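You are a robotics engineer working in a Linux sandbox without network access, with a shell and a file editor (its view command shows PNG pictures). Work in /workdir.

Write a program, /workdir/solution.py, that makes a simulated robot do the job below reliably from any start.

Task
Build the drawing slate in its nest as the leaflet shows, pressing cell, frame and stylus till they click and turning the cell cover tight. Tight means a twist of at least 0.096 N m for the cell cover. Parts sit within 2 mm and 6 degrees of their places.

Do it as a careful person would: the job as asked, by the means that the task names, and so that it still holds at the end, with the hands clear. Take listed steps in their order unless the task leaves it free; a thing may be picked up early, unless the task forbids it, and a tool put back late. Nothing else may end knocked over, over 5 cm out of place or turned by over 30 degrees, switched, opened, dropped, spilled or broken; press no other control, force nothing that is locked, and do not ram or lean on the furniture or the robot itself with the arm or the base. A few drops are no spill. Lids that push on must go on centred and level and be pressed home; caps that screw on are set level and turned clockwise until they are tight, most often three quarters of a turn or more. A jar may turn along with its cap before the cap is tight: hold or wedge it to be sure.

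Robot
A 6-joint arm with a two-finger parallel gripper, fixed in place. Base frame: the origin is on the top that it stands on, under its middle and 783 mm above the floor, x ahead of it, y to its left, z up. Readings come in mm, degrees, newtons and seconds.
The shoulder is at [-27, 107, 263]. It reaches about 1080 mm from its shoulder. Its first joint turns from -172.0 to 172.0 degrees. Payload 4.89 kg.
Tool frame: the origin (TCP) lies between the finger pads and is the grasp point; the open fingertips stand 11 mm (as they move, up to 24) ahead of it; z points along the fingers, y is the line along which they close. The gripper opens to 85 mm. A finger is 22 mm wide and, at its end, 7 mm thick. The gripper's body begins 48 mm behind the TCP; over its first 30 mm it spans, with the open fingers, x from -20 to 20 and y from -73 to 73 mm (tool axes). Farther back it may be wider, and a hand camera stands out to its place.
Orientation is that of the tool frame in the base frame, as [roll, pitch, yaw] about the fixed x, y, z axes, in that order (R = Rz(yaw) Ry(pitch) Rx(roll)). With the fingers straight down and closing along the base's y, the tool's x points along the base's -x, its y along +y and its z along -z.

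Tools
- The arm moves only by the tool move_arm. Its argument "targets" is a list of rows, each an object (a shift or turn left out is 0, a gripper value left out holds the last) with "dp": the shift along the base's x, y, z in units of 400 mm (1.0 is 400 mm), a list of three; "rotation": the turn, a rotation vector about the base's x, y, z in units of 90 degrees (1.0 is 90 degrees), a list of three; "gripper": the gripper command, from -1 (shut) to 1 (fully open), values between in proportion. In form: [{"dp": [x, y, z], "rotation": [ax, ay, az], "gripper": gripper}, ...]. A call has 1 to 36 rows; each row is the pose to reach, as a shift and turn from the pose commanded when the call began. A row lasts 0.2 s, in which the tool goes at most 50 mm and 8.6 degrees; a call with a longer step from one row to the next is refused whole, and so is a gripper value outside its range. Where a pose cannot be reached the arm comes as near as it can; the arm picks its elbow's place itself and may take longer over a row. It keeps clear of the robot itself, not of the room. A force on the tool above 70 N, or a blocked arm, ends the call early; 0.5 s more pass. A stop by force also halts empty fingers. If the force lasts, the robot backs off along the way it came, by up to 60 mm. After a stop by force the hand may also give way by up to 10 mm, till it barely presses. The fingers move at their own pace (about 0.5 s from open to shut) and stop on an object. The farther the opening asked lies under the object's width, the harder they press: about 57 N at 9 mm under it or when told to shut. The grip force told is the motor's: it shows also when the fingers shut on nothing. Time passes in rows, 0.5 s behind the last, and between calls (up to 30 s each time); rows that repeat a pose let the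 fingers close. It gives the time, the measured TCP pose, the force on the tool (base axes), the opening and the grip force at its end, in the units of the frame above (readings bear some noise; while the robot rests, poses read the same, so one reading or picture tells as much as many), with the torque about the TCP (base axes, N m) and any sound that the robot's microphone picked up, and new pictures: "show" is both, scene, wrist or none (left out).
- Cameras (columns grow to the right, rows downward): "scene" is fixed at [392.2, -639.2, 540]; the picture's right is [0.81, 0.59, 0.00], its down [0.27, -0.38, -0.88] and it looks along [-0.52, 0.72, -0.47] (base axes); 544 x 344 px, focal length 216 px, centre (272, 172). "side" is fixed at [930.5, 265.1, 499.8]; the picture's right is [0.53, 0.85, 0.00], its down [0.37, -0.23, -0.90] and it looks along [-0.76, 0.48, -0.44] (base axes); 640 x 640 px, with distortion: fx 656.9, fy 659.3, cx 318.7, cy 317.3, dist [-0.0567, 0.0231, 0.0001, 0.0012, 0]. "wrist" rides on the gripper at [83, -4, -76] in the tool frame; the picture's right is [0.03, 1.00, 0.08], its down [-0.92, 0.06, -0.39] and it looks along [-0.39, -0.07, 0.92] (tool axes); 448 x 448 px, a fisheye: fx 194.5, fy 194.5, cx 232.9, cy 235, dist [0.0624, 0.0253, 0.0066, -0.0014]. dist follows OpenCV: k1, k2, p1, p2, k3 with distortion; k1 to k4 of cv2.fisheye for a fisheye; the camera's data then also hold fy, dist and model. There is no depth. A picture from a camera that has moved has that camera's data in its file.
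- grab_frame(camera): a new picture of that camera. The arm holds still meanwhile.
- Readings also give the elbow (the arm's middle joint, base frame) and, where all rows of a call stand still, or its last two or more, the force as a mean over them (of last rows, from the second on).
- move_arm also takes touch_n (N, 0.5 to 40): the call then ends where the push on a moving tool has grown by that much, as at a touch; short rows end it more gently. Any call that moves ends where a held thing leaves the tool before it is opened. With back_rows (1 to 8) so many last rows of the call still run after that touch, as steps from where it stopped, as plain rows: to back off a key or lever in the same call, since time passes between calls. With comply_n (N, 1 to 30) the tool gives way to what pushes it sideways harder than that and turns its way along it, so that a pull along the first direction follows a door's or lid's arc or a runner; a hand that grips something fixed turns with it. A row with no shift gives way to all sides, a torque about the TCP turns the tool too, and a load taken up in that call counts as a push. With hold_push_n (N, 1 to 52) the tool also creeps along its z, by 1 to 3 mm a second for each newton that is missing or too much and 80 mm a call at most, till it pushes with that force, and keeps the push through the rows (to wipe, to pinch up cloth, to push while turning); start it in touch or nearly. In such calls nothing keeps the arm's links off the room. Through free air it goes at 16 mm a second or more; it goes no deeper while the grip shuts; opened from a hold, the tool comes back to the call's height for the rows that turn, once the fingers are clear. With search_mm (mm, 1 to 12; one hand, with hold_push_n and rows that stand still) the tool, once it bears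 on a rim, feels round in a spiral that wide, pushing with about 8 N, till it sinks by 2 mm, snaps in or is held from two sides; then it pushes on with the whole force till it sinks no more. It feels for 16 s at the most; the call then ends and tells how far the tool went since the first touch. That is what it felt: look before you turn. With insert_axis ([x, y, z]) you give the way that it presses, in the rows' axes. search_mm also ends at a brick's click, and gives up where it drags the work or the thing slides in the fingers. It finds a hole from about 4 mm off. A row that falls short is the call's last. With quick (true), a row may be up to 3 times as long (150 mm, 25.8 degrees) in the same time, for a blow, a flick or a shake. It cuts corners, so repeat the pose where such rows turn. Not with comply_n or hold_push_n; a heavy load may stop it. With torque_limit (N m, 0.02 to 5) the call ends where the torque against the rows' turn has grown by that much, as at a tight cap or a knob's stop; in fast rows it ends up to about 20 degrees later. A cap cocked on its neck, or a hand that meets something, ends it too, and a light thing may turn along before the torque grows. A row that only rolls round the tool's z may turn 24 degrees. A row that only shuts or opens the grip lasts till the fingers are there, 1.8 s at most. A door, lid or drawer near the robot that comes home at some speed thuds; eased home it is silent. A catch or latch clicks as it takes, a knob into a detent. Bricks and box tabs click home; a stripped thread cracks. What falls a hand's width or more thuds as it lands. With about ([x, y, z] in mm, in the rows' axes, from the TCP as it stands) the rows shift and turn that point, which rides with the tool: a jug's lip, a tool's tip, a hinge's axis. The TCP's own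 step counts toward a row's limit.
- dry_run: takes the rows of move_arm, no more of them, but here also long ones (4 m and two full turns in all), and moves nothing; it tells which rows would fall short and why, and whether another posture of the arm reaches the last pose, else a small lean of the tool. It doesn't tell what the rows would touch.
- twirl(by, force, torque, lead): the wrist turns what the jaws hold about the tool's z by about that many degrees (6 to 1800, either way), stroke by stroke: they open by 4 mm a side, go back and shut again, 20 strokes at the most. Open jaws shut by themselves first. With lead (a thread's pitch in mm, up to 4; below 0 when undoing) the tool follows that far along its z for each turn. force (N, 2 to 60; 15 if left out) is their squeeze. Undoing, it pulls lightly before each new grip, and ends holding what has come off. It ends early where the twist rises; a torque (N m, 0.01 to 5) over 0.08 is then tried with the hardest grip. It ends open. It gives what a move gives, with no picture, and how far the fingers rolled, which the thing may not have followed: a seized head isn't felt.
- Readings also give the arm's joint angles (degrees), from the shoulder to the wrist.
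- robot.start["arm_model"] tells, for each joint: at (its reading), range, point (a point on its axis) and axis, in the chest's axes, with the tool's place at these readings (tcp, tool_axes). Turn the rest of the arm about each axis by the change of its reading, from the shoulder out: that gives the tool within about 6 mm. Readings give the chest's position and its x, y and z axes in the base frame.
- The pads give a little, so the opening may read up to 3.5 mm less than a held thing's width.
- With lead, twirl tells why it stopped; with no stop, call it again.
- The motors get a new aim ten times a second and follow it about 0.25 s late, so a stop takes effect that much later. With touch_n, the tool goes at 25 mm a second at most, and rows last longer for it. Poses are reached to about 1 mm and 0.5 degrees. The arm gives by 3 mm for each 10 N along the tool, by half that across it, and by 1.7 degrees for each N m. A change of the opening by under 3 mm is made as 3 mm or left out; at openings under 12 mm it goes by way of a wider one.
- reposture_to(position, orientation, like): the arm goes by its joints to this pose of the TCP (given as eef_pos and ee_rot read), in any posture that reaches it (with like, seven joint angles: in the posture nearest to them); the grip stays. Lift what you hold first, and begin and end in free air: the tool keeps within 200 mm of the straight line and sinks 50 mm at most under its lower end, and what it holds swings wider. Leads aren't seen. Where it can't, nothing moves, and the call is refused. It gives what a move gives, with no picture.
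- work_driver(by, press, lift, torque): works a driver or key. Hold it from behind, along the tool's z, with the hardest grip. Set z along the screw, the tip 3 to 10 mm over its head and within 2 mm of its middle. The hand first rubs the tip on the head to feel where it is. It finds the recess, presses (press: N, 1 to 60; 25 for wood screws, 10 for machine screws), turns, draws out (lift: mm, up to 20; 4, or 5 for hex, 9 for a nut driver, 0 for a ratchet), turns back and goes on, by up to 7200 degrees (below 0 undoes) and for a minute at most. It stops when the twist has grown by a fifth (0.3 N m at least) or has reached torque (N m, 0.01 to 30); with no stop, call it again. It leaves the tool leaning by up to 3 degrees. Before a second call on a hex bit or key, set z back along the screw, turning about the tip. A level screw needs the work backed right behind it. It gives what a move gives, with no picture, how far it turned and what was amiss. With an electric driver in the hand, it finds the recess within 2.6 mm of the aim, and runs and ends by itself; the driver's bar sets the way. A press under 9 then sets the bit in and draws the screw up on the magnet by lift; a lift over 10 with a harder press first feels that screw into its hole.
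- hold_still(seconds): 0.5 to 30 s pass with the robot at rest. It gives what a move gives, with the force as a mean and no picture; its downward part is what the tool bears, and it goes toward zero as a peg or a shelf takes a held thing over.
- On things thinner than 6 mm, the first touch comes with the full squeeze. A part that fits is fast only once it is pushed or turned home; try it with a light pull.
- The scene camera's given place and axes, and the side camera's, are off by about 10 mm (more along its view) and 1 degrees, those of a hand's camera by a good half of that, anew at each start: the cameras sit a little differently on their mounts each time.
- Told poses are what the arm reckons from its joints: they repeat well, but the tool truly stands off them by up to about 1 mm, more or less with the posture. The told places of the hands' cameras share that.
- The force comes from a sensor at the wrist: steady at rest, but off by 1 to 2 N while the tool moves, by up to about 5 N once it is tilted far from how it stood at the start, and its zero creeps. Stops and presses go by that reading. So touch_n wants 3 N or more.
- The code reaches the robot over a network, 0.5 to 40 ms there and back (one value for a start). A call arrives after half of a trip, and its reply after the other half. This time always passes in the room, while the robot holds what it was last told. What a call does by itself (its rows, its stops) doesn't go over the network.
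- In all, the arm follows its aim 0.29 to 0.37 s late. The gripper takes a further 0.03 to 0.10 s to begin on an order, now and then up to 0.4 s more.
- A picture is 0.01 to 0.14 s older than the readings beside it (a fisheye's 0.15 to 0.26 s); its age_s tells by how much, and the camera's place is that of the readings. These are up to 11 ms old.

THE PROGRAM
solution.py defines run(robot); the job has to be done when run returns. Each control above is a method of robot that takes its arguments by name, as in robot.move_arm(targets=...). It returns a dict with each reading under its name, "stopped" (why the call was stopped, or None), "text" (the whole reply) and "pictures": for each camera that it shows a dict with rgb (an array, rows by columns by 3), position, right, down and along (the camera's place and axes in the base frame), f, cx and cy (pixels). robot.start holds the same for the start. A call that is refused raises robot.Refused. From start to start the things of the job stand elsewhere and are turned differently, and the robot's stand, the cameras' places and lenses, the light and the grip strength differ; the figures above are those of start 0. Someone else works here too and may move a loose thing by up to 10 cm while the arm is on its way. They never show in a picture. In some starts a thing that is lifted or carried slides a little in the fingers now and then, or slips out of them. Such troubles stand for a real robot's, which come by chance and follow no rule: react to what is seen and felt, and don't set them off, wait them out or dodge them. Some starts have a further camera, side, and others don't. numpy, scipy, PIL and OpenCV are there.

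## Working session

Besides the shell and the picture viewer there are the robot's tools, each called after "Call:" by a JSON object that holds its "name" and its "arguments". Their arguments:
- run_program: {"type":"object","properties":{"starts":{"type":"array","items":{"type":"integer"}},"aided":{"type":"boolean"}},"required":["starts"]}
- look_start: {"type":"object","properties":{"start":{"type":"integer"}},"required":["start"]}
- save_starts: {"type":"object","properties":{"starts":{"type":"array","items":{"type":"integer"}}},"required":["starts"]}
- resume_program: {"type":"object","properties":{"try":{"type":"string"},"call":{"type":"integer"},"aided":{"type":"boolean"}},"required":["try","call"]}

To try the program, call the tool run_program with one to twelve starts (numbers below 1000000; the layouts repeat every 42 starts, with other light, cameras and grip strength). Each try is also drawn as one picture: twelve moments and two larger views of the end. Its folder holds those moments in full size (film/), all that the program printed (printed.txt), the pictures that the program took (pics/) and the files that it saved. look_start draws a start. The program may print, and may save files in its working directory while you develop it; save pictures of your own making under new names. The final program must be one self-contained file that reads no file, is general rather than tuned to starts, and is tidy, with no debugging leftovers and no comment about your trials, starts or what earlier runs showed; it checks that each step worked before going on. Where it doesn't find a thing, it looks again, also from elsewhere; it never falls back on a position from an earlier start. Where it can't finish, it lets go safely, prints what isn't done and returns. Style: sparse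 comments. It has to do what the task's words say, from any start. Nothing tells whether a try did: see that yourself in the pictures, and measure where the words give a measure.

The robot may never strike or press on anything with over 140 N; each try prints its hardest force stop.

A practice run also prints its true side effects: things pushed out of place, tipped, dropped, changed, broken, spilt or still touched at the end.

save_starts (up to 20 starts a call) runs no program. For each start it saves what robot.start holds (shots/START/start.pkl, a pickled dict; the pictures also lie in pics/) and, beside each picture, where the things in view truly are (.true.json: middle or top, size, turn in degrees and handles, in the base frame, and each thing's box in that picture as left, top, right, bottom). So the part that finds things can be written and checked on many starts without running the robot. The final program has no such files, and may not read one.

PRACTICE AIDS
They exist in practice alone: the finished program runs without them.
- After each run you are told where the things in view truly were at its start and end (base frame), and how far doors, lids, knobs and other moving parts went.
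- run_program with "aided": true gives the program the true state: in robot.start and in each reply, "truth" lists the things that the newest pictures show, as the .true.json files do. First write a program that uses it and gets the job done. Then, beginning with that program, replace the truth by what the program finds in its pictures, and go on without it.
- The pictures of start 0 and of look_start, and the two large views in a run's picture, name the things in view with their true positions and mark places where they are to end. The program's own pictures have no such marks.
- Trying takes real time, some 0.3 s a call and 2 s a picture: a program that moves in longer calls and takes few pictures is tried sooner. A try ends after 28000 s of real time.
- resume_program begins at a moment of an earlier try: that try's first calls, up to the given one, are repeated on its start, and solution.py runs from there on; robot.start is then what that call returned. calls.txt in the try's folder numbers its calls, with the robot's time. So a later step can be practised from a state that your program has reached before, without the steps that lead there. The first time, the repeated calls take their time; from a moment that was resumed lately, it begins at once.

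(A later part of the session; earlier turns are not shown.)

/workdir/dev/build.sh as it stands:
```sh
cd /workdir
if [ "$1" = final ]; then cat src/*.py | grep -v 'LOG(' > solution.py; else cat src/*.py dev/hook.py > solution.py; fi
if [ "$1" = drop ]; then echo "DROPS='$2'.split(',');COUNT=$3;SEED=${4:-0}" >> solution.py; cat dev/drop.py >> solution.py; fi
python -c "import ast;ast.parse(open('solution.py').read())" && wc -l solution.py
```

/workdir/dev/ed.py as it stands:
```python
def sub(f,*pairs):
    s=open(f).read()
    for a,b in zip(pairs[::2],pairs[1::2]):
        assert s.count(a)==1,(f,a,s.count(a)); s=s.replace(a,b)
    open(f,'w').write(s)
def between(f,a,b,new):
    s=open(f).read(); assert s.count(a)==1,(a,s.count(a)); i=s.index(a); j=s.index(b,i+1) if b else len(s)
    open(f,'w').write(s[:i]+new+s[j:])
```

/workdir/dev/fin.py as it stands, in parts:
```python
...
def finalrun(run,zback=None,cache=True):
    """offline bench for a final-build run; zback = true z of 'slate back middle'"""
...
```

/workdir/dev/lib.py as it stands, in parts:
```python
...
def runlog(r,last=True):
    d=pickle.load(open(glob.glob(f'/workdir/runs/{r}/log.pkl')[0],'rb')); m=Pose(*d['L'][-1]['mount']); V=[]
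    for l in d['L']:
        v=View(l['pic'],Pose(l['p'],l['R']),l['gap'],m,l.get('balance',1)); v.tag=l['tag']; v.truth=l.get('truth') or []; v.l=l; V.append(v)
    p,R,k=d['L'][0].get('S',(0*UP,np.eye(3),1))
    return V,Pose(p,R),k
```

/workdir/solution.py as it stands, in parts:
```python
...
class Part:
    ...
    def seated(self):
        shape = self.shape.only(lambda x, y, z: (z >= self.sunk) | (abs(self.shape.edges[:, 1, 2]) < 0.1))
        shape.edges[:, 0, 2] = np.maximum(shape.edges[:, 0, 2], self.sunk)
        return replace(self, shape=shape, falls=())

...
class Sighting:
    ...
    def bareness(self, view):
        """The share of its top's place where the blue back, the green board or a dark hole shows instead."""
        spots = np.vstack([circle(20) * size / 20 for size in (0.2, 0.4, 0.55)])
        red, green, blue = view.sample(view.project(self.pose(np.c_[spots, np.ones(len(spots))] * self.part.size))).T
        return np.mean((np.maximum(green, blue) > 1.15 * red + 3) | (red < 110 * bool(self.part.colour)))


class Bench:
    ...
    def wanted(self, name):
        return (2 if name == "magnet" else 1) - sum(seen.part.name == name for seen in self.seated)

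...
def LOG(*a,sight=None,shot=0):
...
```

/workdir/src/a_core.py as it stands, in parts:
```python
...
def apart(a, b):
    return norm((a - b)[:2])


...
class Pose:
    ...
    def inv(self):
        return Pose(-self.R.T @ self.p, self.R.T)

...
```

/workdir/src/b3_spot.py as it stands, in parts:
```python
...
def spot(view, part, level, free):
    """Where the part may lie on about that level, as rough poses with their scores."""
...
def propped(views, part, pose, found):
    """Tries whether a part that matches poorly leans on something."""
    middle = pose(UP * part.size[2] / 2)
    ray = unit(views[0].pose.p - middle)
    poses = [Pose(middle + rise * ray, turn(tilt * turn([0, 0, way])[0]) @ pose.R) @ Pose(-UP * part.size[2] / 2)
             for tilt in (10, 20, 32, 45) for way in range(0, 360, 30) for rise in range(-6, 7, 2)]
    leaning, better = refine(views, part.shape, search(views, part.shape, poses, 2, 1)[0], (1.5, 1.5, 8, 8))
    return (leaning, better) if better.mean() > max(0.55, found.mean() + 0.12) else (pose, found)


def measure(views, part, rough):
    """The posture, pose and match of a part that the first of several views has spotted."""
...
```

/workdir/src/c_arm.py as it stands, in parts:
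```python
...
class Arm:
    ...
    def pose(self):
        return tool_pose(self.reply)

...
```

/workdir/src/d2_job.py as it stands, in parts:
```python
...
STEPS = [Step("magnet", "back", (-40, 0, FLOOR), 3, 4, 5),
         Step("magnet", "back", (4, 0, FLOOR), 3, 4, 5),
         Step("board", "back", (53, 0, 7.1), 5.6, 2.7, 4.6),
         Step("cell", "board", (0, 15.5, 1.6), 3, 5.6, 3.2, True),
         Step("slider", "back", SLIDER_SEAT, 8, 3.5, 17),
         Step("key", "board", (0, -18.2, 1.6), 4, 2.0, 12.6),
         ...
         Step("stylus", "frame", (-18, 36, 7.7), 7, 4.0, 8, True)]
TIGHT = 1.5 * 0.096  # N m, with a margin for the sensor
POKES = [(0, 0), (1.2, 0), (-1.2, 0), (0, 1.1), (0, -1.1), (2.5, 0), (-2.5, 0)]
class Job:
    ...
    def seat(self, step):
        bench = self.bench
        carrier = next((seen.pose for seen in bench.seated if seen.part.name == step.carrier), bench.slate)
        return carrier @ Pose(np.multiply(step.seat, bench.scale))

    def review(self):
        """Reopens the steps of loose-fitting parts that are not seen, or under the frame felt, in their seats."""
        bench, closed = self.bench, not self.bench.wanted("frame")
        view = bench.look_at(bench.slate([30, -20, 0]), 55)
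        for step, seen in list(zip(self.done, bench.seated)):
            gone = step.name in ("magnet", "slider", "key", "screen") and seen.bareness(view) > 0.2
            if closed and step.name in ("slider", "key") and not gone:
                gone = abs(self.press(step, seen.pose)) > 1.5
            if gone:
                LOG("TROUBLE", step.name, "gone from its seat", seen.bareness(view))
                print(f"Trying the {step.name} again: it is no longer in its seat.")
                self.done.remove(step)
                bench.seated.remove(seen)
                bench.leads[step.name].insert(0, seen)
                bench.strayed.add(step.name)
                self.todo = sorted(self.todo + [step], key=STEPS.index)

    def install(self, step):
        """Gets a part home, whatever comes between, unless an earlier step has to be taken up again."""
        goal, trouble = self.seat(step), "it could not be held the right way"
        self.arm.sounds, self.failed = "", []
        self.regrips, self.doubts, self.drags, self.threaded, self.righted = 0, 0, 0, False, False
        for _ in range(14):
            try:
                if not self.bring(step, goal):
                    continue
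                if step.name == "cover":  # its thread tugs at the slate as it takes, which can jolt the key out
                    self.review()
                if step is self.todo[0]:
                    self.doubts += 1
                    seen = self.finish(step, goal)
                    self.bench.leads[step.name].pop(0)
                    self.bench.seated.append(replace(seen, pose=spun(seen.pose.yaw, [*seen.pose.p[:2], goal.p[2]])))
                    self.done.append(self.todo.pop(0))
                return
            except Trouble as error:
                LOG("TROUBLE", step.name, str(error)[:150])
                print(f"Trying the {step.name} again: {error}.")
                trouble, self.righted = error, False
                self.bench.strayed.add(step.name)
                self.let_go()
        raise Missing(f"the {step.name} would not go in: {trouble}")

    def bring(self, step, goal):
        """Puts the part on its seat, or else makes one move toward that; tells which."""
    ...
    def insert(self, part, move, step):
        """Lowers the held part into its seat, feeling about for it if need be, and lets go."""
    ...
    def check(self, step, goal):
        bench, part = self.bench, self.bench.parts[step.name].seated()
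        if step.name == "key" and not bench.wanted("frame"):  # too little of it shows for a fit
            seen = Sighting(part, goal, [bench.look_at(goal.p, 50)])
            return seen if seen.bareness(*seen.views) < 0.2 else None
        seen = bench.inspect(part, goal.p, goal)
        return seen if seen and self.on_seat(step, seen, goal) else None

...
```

View /workdir/v/a.png

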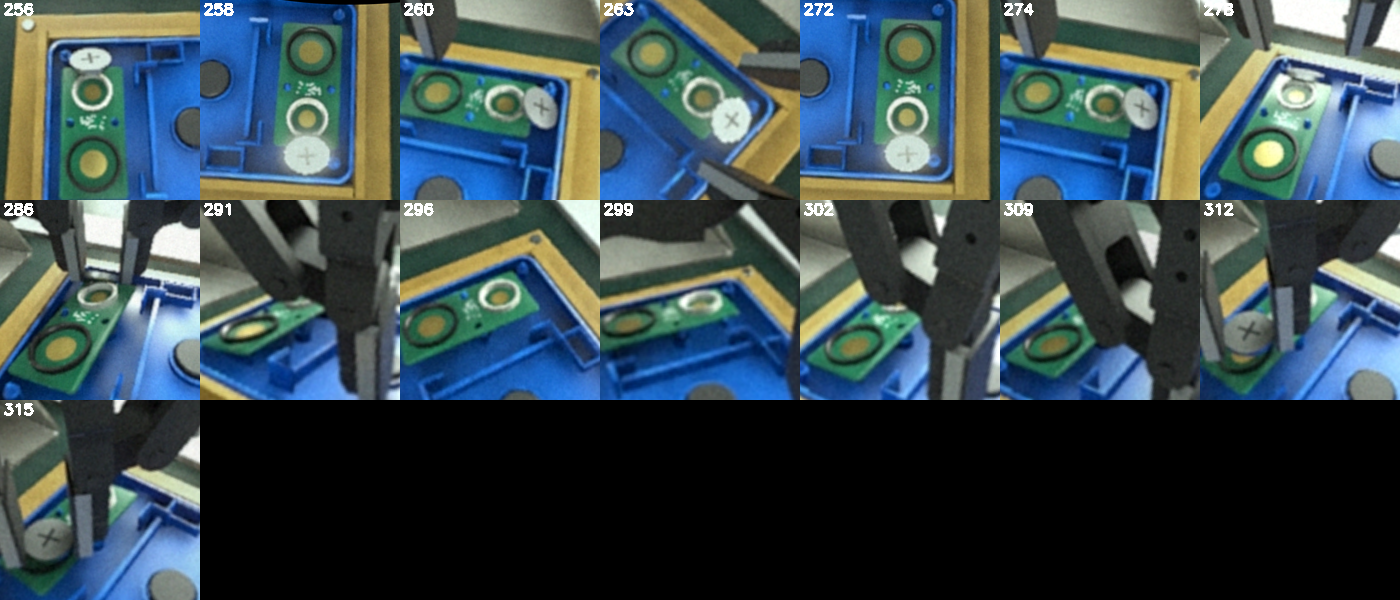

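```bash
cd /workdir && cat > dev/e.py <<'EOF'
from ed import *
sub('src/d2_job.py',
'''                LOG("TROUBLE", step.name, "gone from its seat", seen.bareness(view))
                print(f"Trying the {step.name} again: it is no longer in its seat.")
                self.done.remove(step)
                bench.seated.remove(seen)
                bench.leads[step.name].insert(0, seen)
                bench.strayed.add(step.name)
                self.todo = sorted(self.todo + [step], key=STEPS.index)
''','''                self.reopen(step)

    def reopen(self, step):
        LOG("TROUBLE", step.name, "gone from its seat")
        print(f"Trying the {step.name} again: it is no longer in its seat.")
        self.bench.leads[step.name].insert(0, self.bench.seated.pop(self.done.index(step)))
        self.bench.strayed.add(step.name)
        self.done.remove(step)
        self.todo = sorted(self.todo + [step], key=STEPS.index)

    def board_adrift(self, step):
        """Whether a strayed cell or key, or the fetching of it, has knocked the board off its pegs."""
        at_risk = step.carrier == "board" and step.name in self.bench.strayed and self.bench.wanted("frame")
        return at_risk and not self.check(BOARD, self.seat(BOARD))
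''',
'''            try:
                if not self.bring(step, goal):
''','''            try:
                if self.board_adrift(step):
                    return self.reopen(BOARD)
                if not self.bring(step, goal):
''',
'''TIGHT = 1.5''','''BOARD = STEPS[2]
TIGHT = 1.5''')
EOF
python dev/e.py && sh dev/build.sh && python dev/mkfin.py 102_start12611 11 3 4; grep -c "BOARD\b" solution.py; awk '$2>450 && $2<462' runs/123_start12611/calls.txt
```

```text
1868 solution.py
3
248 451.1 s move_arm
249 452.2 s move_arm
250 452.2 s grab_frame
251 453.6 s move_arm
252 455.4 s move_arm
253 456.7 s move_arm
254 459.9 s move_arm
255 459.9 s grab_frame
```

Call:
{"name": "resume_program", "arguments": {"try": "123_start12611", "call": 252, "aided": true}}

```text
start 12611: the program ran to its end; ended at 558 s after 61 calls; force stops 0; side effects: none; picture: runs/124_start12611/film.png
truly, at the start (base frame, mm): round magnet middle [286.0, 958.0, 11.0], turned -91.0 degrees; round magnet middle [243.0, 769.0, 11.0], turned -115.0 degrees; slate circuit board middle [162.0, 641.0, 13.0], turned -110.0 degrees; erase key middle [339.0, 850.0, 3.0], turned 112.0 degrees; lock slider middle [316.0, 747.0, 5.0], turned 13.0 degrees; screen panel middle [134.0, 522.0, 13.0], turned 84.0 degrees; coin cell middle [261.0, 860.0, 10.0], turned -106.0 degrees; slate frame middle [42.0, 613.0, 13.0], turned 20.0 degrees; cell cover middle [326.0, 806.0, 3.0], turned -33.0 degrees; stylus middle [27.0, 519.0, 15.0], turned 174.0 degrees; slate parts board middle [110.0, 577.0, 6.0], turned 80.0 degrees; front shell middle [-176.0, 670.0, 6.0], turned 81.0 degrees; battery middle [-161.0, 712.0, 6.0], turned -97.0 degrees; battery lead middle [-199.0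, 697.0, 13.0]; toy handle number two middle [-173.0, 714.0, 3.0], turned -97.0 degrees; slate back middle [141.0, 836.0, 11.0], turned 79.0 degrees
truly, at the end (base frame, mm): round magnet middle [132.0, 796.0, 10.0], turned 140.0 degrees; round magnet middle [141.0, 840.0, 10.0], turned -38.0 degrees; slate circuit board middle [151.0, 889.0, 14.0], turned 79.0 degrees; erase key middle [339.0, 850.0, 3.0], turned 112.0 degrees; lock slider middle [316.0, 747.0, 5.0], turned 13.0 degrees; screen panel middle [134.0, 522.0, 13.0], turned 84.0 degrees; coin cell middle [135.0, 893.0, 15.0], turned -102.0 degrees; slate frame middle [42.0, 613.0, 13.0], turned 20.0 degrees; cell cover middle [326.0, 806.0, 3.0], turned -33.0 degrees; stylus middle [27.0, 519.0, 15.0], turned 174.0 degrees; slate back middle [140.0, 836.0, 11.0], turned 79.0 degrees; small parts board middle [269.0, 884.0, 3.0], turned 76.0 degrees; slate parts board middle [110.0, 577.0, 6.0], turned 80.0 degrees; slate leaflet middle [189.0, 1158.0, 122.0], turned 77.0 degrees; battery middle [-161.0, 712.0, 6.0], turned -97.0 degrees; toy handle number two middle [-173.0, 714.0, 3.0], turned -97.0 degrees
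troubles 0
```

```bash
cd /workdir && cut -c1-170 runs/124_start12611/log.txt | head -60
```

```text
  474 #2 inspect board [55.8 2.04 11.3 ] -3.00 0.00 [0.39 0.27 0.27] False | err [-0.76 0.61 1.26] 0.14 tilt 13
  474 #2 CHECK board [1.55 2.04 4.03] -3.00 0.12
  489 #5 inspect cell [-20.09 32.27 2.95] -28.86 0.00 [0.89 0.62] False | err [ 0.26 -0.21 0.08] 0.00 tilt 0
  489 #5 choose 18.07 20.47 [ 0.53 -0.92 23.34] lean 6.00 yaw -60.01
  494 #6 pre [-0.04 -0.01 -0.22] [0.88 0.62 0.69] | err [ 0.22 -0.21 -0.14] -0.00 tilt 0
  500 #6 touched 1.04
  504 #7 grip [-0.01 0. -1.35] 0.03 16.50 | hand [ 2.63 -0.03 -1.5 ] 59 tilt 0
  508 #8 carried 0.03 | hand [ 2.85 -0.26 -0.72] 59 tilt 0
  518 #9 poke 0 0 [-0.08 0.23 -2.7 ] slid 0.00
  533 #11 inspect cell [54.19 16.66 10.8 ] -1.34 0.00 [0.88 0.86] False | err [-0.42 -0.21 1.05] 0.00 tilt 0
  533 #11 CHECK cell [-0.05 0.79 1.89] -1.34 0.12
  541 #11 press cell 0.60
  543 #11 push 8 -0.68 snap
  546 #11 HEIGHT cell -0.60 snap
```

```bash
cd /workdir && grep -h "CHECK board" runs/1[01][18]_*/log.txt runs/088*/log.txt | tr -d '[]' | awk '{print $7}' | sort -n | sed -n '1p;$p' ; cat > dev/e.py <<'EOF'
from ed import *
sub('src/d2_job.py',
'''        at_risk = step.carrier == "board" and step.name in self.bench.strayed and self.bench.wanted("frame")
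        return at_risk and not self.check(BOARD, self.seat(BOARD))
''','''        if step.carrier != "board" or step.name not in self.bench.strayed or not self.bench.wanted("frame"):
            return False
        goal = self.seat(BOARD)
        seen = self.check(BOARD, goal)
        return not seen or seen.pose.p[2] > goal.p[2] + 2.5 or seen.pose.tilt > 5
''')
EOF
python dev/e.py && sh dev/build.sh && python dev/mkfin.py 102_start12611 11 3 4
```

```text
-1.64
0.68
1871 solution.py
```

Call:
{"name": "resume_program", "arguments": {"try": "123_start12611", "call": 252, "aided": true}}

```text
start 12611: the program ran to its end; ended at 824 s after 206 calls; force stops 0; side effects: none; picture: runs/125_start12611/film.png
truly, at the start (base frame, mm): round magnet middle [286.0, 958.0, 11.0], turned -91.0 degrees; round magnet middle [243.0, 769.0, 11.0], turned -115.0 degrees; slate circuit board middle [162.0, 641.0, 13.0], turned -110.0 degrees; erase key middle [339.0, 850.0, 3.0], turned 112.0 degrees; lock slider middle [316.0, 747.0, 5.0], turned 13.0 degrees; screen panel middle [134.0, 522.0, 13.0], turned 84.0 degrees; coin cell middle [261.0, 860.0, 10.0], turned -106.0 degrees; slate frame middle [42.0, 613.0, 13.0], turned 20.0 degrees; cell cover middle [326.0, 806.0, 3.0], turned -33.0 degrees; stylus middle [27.0, 519.0, 15.0], turned 174.0 degrees; slate parts board middle [110.0, 577.0, 6.0], turned 80.0 degrees; front shell middle [-176.0, 670.0, 6.0], turned 81.0 degrees; battery middle [-161.0, 712.0, 6.0], turned -97.0 degrees; battery lead middle [-199.0, 697.0, 13.0]; toy handle number two middle [-173.0, 714.0, 3.0], turned -97.0 degrees; slate back middle [141.0, 836.0, 11.0], turned 79.0 degrees
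truly, at the end (base frame, mm): round magnet middle [133.0, 797.0, 10.0], turned 140.0 degrees; round magnet middle [142.0, 840.0, 10.0], turned -38.0 degrees; slate circuit board middle [151.0, 890.0, 14.0], turned 79.0 degrees; erase key middle [339.0, 850.0, 3.0], turned 112.0 degrees; lock slider middle [316.0, 747.0, 5.0], turned 13.0 degrees; screen panel middle [134.0, 522.0, 13.0], turned 84.0 degrees; coin cell middle [136.0, 893.0, 15.0], turned -87.0 degrees; slate frame middle [42.0, 613.0, 13.0], turned 20.0 degrees; cell cover middle [326.0, 806.0, 3.0], turned -33.0 degrees; stylus middle [27.0, 519.0, 15.0], turned 174.0 degrees; slate back middle [141.0, 837.0, 11.0], turned 79.0 degrees; small parts board middle [269.0, 884.0, 3.0], turned 76.0 degrees; slate parts board middle [110.0, 577.0, 6.0], turned 80.0 degrees; slate leaflet middle [189.0, 1158.0, 122.0], turned 77.0 degrees; battery middle [-161.0, 712.0, 6.0], turned -97.0 degrees; toy handle number two middle [-173.0, 714.0, 3.0], turned -97.0 degrees
Trying the board again: it is no longer in its seat.
Trying the board again: the board is not down on its seat.
troubles 2
```

```bash
cd /workdir && cut -c1-150 runs/125_start12611/log.txt | head -50
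```

```text
  467 #1 inspect board [54.85 2.1 10.48] -4.28 15.51 [0.57 0.45] False | err [-1.12 0.31 0.35] -1.13 tilt 13
  467 #1 CHECK board [0.6 2.1 3.21] -4.29 15.63
  467 #1 TROUBLE board gone from its seat
  488 #4 inspect board [56.22 2.06 11.66] -1.78 0.00 [0.32 0.3 0.31] False | err [-0.7 1.03 1.62] 1.37 tilt 13
  509 #7 inspect board [55.69 2.08 12.37] -1.56 0.00 [0.32 0.29 0.34] False | err [-0.82 0.51 2.33] 1.59 tilt 13
  509 #7 CHECK board [1.44 2.08 5.1 ] -1.56 0.12
  531 #10 inspect board [55.63 2.11 11.64] -2.39 0.00 [0.35 0.29 0.28] False | err [-0.86 0.46 1.61] 0.76 tilt 13
  531 #10 CHECK board [1.38 2.11 4.38] -2.39 0.12
  545 #10 press board 3.72
  546 #10 HEIGHT board 3.72 
  547 #10 TROUBLE board the board is not down on its seat
  570 #13 inspect board [56.12 1.88 10.77] -2.81 0.00 [0.37 0.27 0.28] False | err [-0.54 -0.1 0.74] 0.34 tilt 13
  570 #13 CHECK board [1.88 1.88 3.51] -2.81 0.12
  570 #13 choose 12.63 63.46 [-7.16 0. 14.7 ] lean 0.00 yaw 0.00
  576 #14 pre [0.15 0.17 0.7 ] [0.3 0.31 0.29 0.37] | err [-0.39 0.07 1.43] 1.60 tilt 13
  592 #15 grip [ 0.38 -0. 2.08] 0.54 19.80 | hand [-7.56 -0.4 -6.24] 179 tilt 13
  595 #16 carried 0.54 | hand [-7.23 -0.27 -6.21] 179 tilt 13
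  608 #17 poke 0 0 [-0.07 0.36 -4.42] slid 0.00
  625 #18 poke 1.20 0 [ 0.12 -0.29 -3.92] slid 0.00
  636 #19 poke -1.20 0 [-1.39 -0.2 -4.12] slid 0.00
  650 #20 poke 0 1.10 [-0.15 0.98 -3.82] slid 0.00
  663 #21 poke 0 -1.10 [ 0.05 -0.58 -8.42] slid 0.00
  674 #22 poke 1.20 0 [ 0.44 -0.14 -7.92] slid 0.00
  690 #24 inspect board [53.66 0.19 6.99] -0.25 0.00 [0.58 0.47] False | err [-0.35 0.17 -0.06] -0.11 tilt 0
  690 #24 CHECK board [-0.59 0.19 -0.28] -0.25 0.12
  700 #24 press board -0.66
  701 #24 HEIGHT board -0.66 
  717 #26 inspect board [54.48 -0. 6.43] -0.49 0.00 [0.55 0.48] False | err [-0. -0.06 -0.61] -0.34 tilt 0
  717 #26 CHECK board [ 0.24 -0. -0.83] -0.49 0.12
  738 #29 inspect board [54.61 -0.1 6.63] -0.11 0.00 [0.52 0.44 0.52] False | err [ 0.11 0.05 -0.41] 0.04 tilt 0
  738 #29 CHECK board [ 0.36 -0.1 -0.63] -0.11 0.12
  752 #32 inspect cell [-20. 31.78 3.01] -28.83 0.00 [0.91 0.66] False | err [-0.25 -0.21 0.15] -0.00 tilt 0
  752 #32 choose 8.30 20.47 [ 0. 0. 22.92] lean 0.00 yaw -45.49
  758 #33 pre [-0.05 -0.03 -0.24] [0.89 0.65 0.73] | err [-0.29 -0.25 -0.09] -0.00 tilt 0
  771 #33 touched 0.41
  775 #34 grip [ 0.19 -0. -0.91] 0.03 16.40 | hand [-0.44 0.38 -2.15] 60 tilt 0
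  779 #35 carried 0.03 | hand [-0.79 0.2 -1.95] 59 tilt 0
  785 #36 poke 0 0 [-0.37 -0.2 -2.76] slid 0.00
  800 #38 inspect cell [54.48 15.95 10.46] -76.38 0.00 [0.86 0.88] False | err [-0.67 -0.06 0.72] 0.00 tilt 0
  800 #38 CHECK cell [-0.15 0.08 1.57] -75.90 0.00
  808 #38 press cell 0.33
  810 #38 push 8 -0.87 snap
  813 #38 HEIGHT cell -0.59 snap
```

```bash
cd /workdir; cat > dev/e.py <<'EOF'
from ed import *
sub('src/b3_spot.py',
'''    return (leaning, better) if better.mean() > max(0.55, found.mean() + 0.12) else (pose, found)
''','''    return (leaning, better) if better.mean() - 0.12 > max(min(0.43, part.sure), found.mean()) else (pose, found)
''')
EOF
python dev/e.py && sh dev/build.sh; cat > dev/t.py <<'EOF'
from fin import *
V,S,k=runlog('125_start12611'); b,view,X=finalrun('102_start12611',11)
part=b.parts['board']; seat=b.slate@Pose(np.multiply((53,0,7.1),b.scale))
for ids in ((2,3),(2,3,4),(5,6),(5,6,7),(8,9),(8,9,10),(11,12),(11,12,13)):
    W=[V[i] for i in ids]; hits=[]
    for level in (seat.p[2], *(b.slate.p[2] + np.array([6, -7]))):
        hits += [(score - apart(pose.p, seat.p) / 300, pose) for score, pose in spot(W[0], part, level, b.free) if score > .15]
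    rough=max(hits,key=lambda h:h[0])[1]
    _,pose,m=measure(W,part,rough); off=seat.inv()@pose; print(ids,off.p.round(1),round(off.yaw,1),round(off.tilt),m.round(2))
EOF
python dev/t.py
```

```text
1871 solution.py
(2, 3) [0.9 1.9 2.6] -4.1 14 [0.54 0.45]
(2, 3, 4) [0.9 1.8 2.4] -3.6 13 [0.52 0.45 0.46]
(5, 6) [0.9 1.8 2.5] -3.8 14 [0.54 0.47]
(5, 6, 7) [0.9 1.8 2.7] -3.8 14 [0.54 0.46 0.45]
(8, 9) [0.7 1.8 2.2] -3.9 15 [0.6  0.45]
(8, 9, 10) [0.8 1.9 2.2] -3.6 13 [0.58 0.45 0.47]
(11, 12) [1.  1.8 2.6] -3.9 15 [0.54 0.43]
(11, 12, 13) [1.  1.9 2.6] -3.7 15 [0.52 0.45 0.46]
```

```bash
cd /workdir && sh dev/build.sh final && python dev/unused.py; awk 'length>120' solution.py; grep -c -E "LOG|truth|open\(f|pickle" solution.py; python -c "import solution"; cp -r src bak/src_126; cp solution.py bak/solution_final_126.py
```

```text
1790 solution.py
0
```

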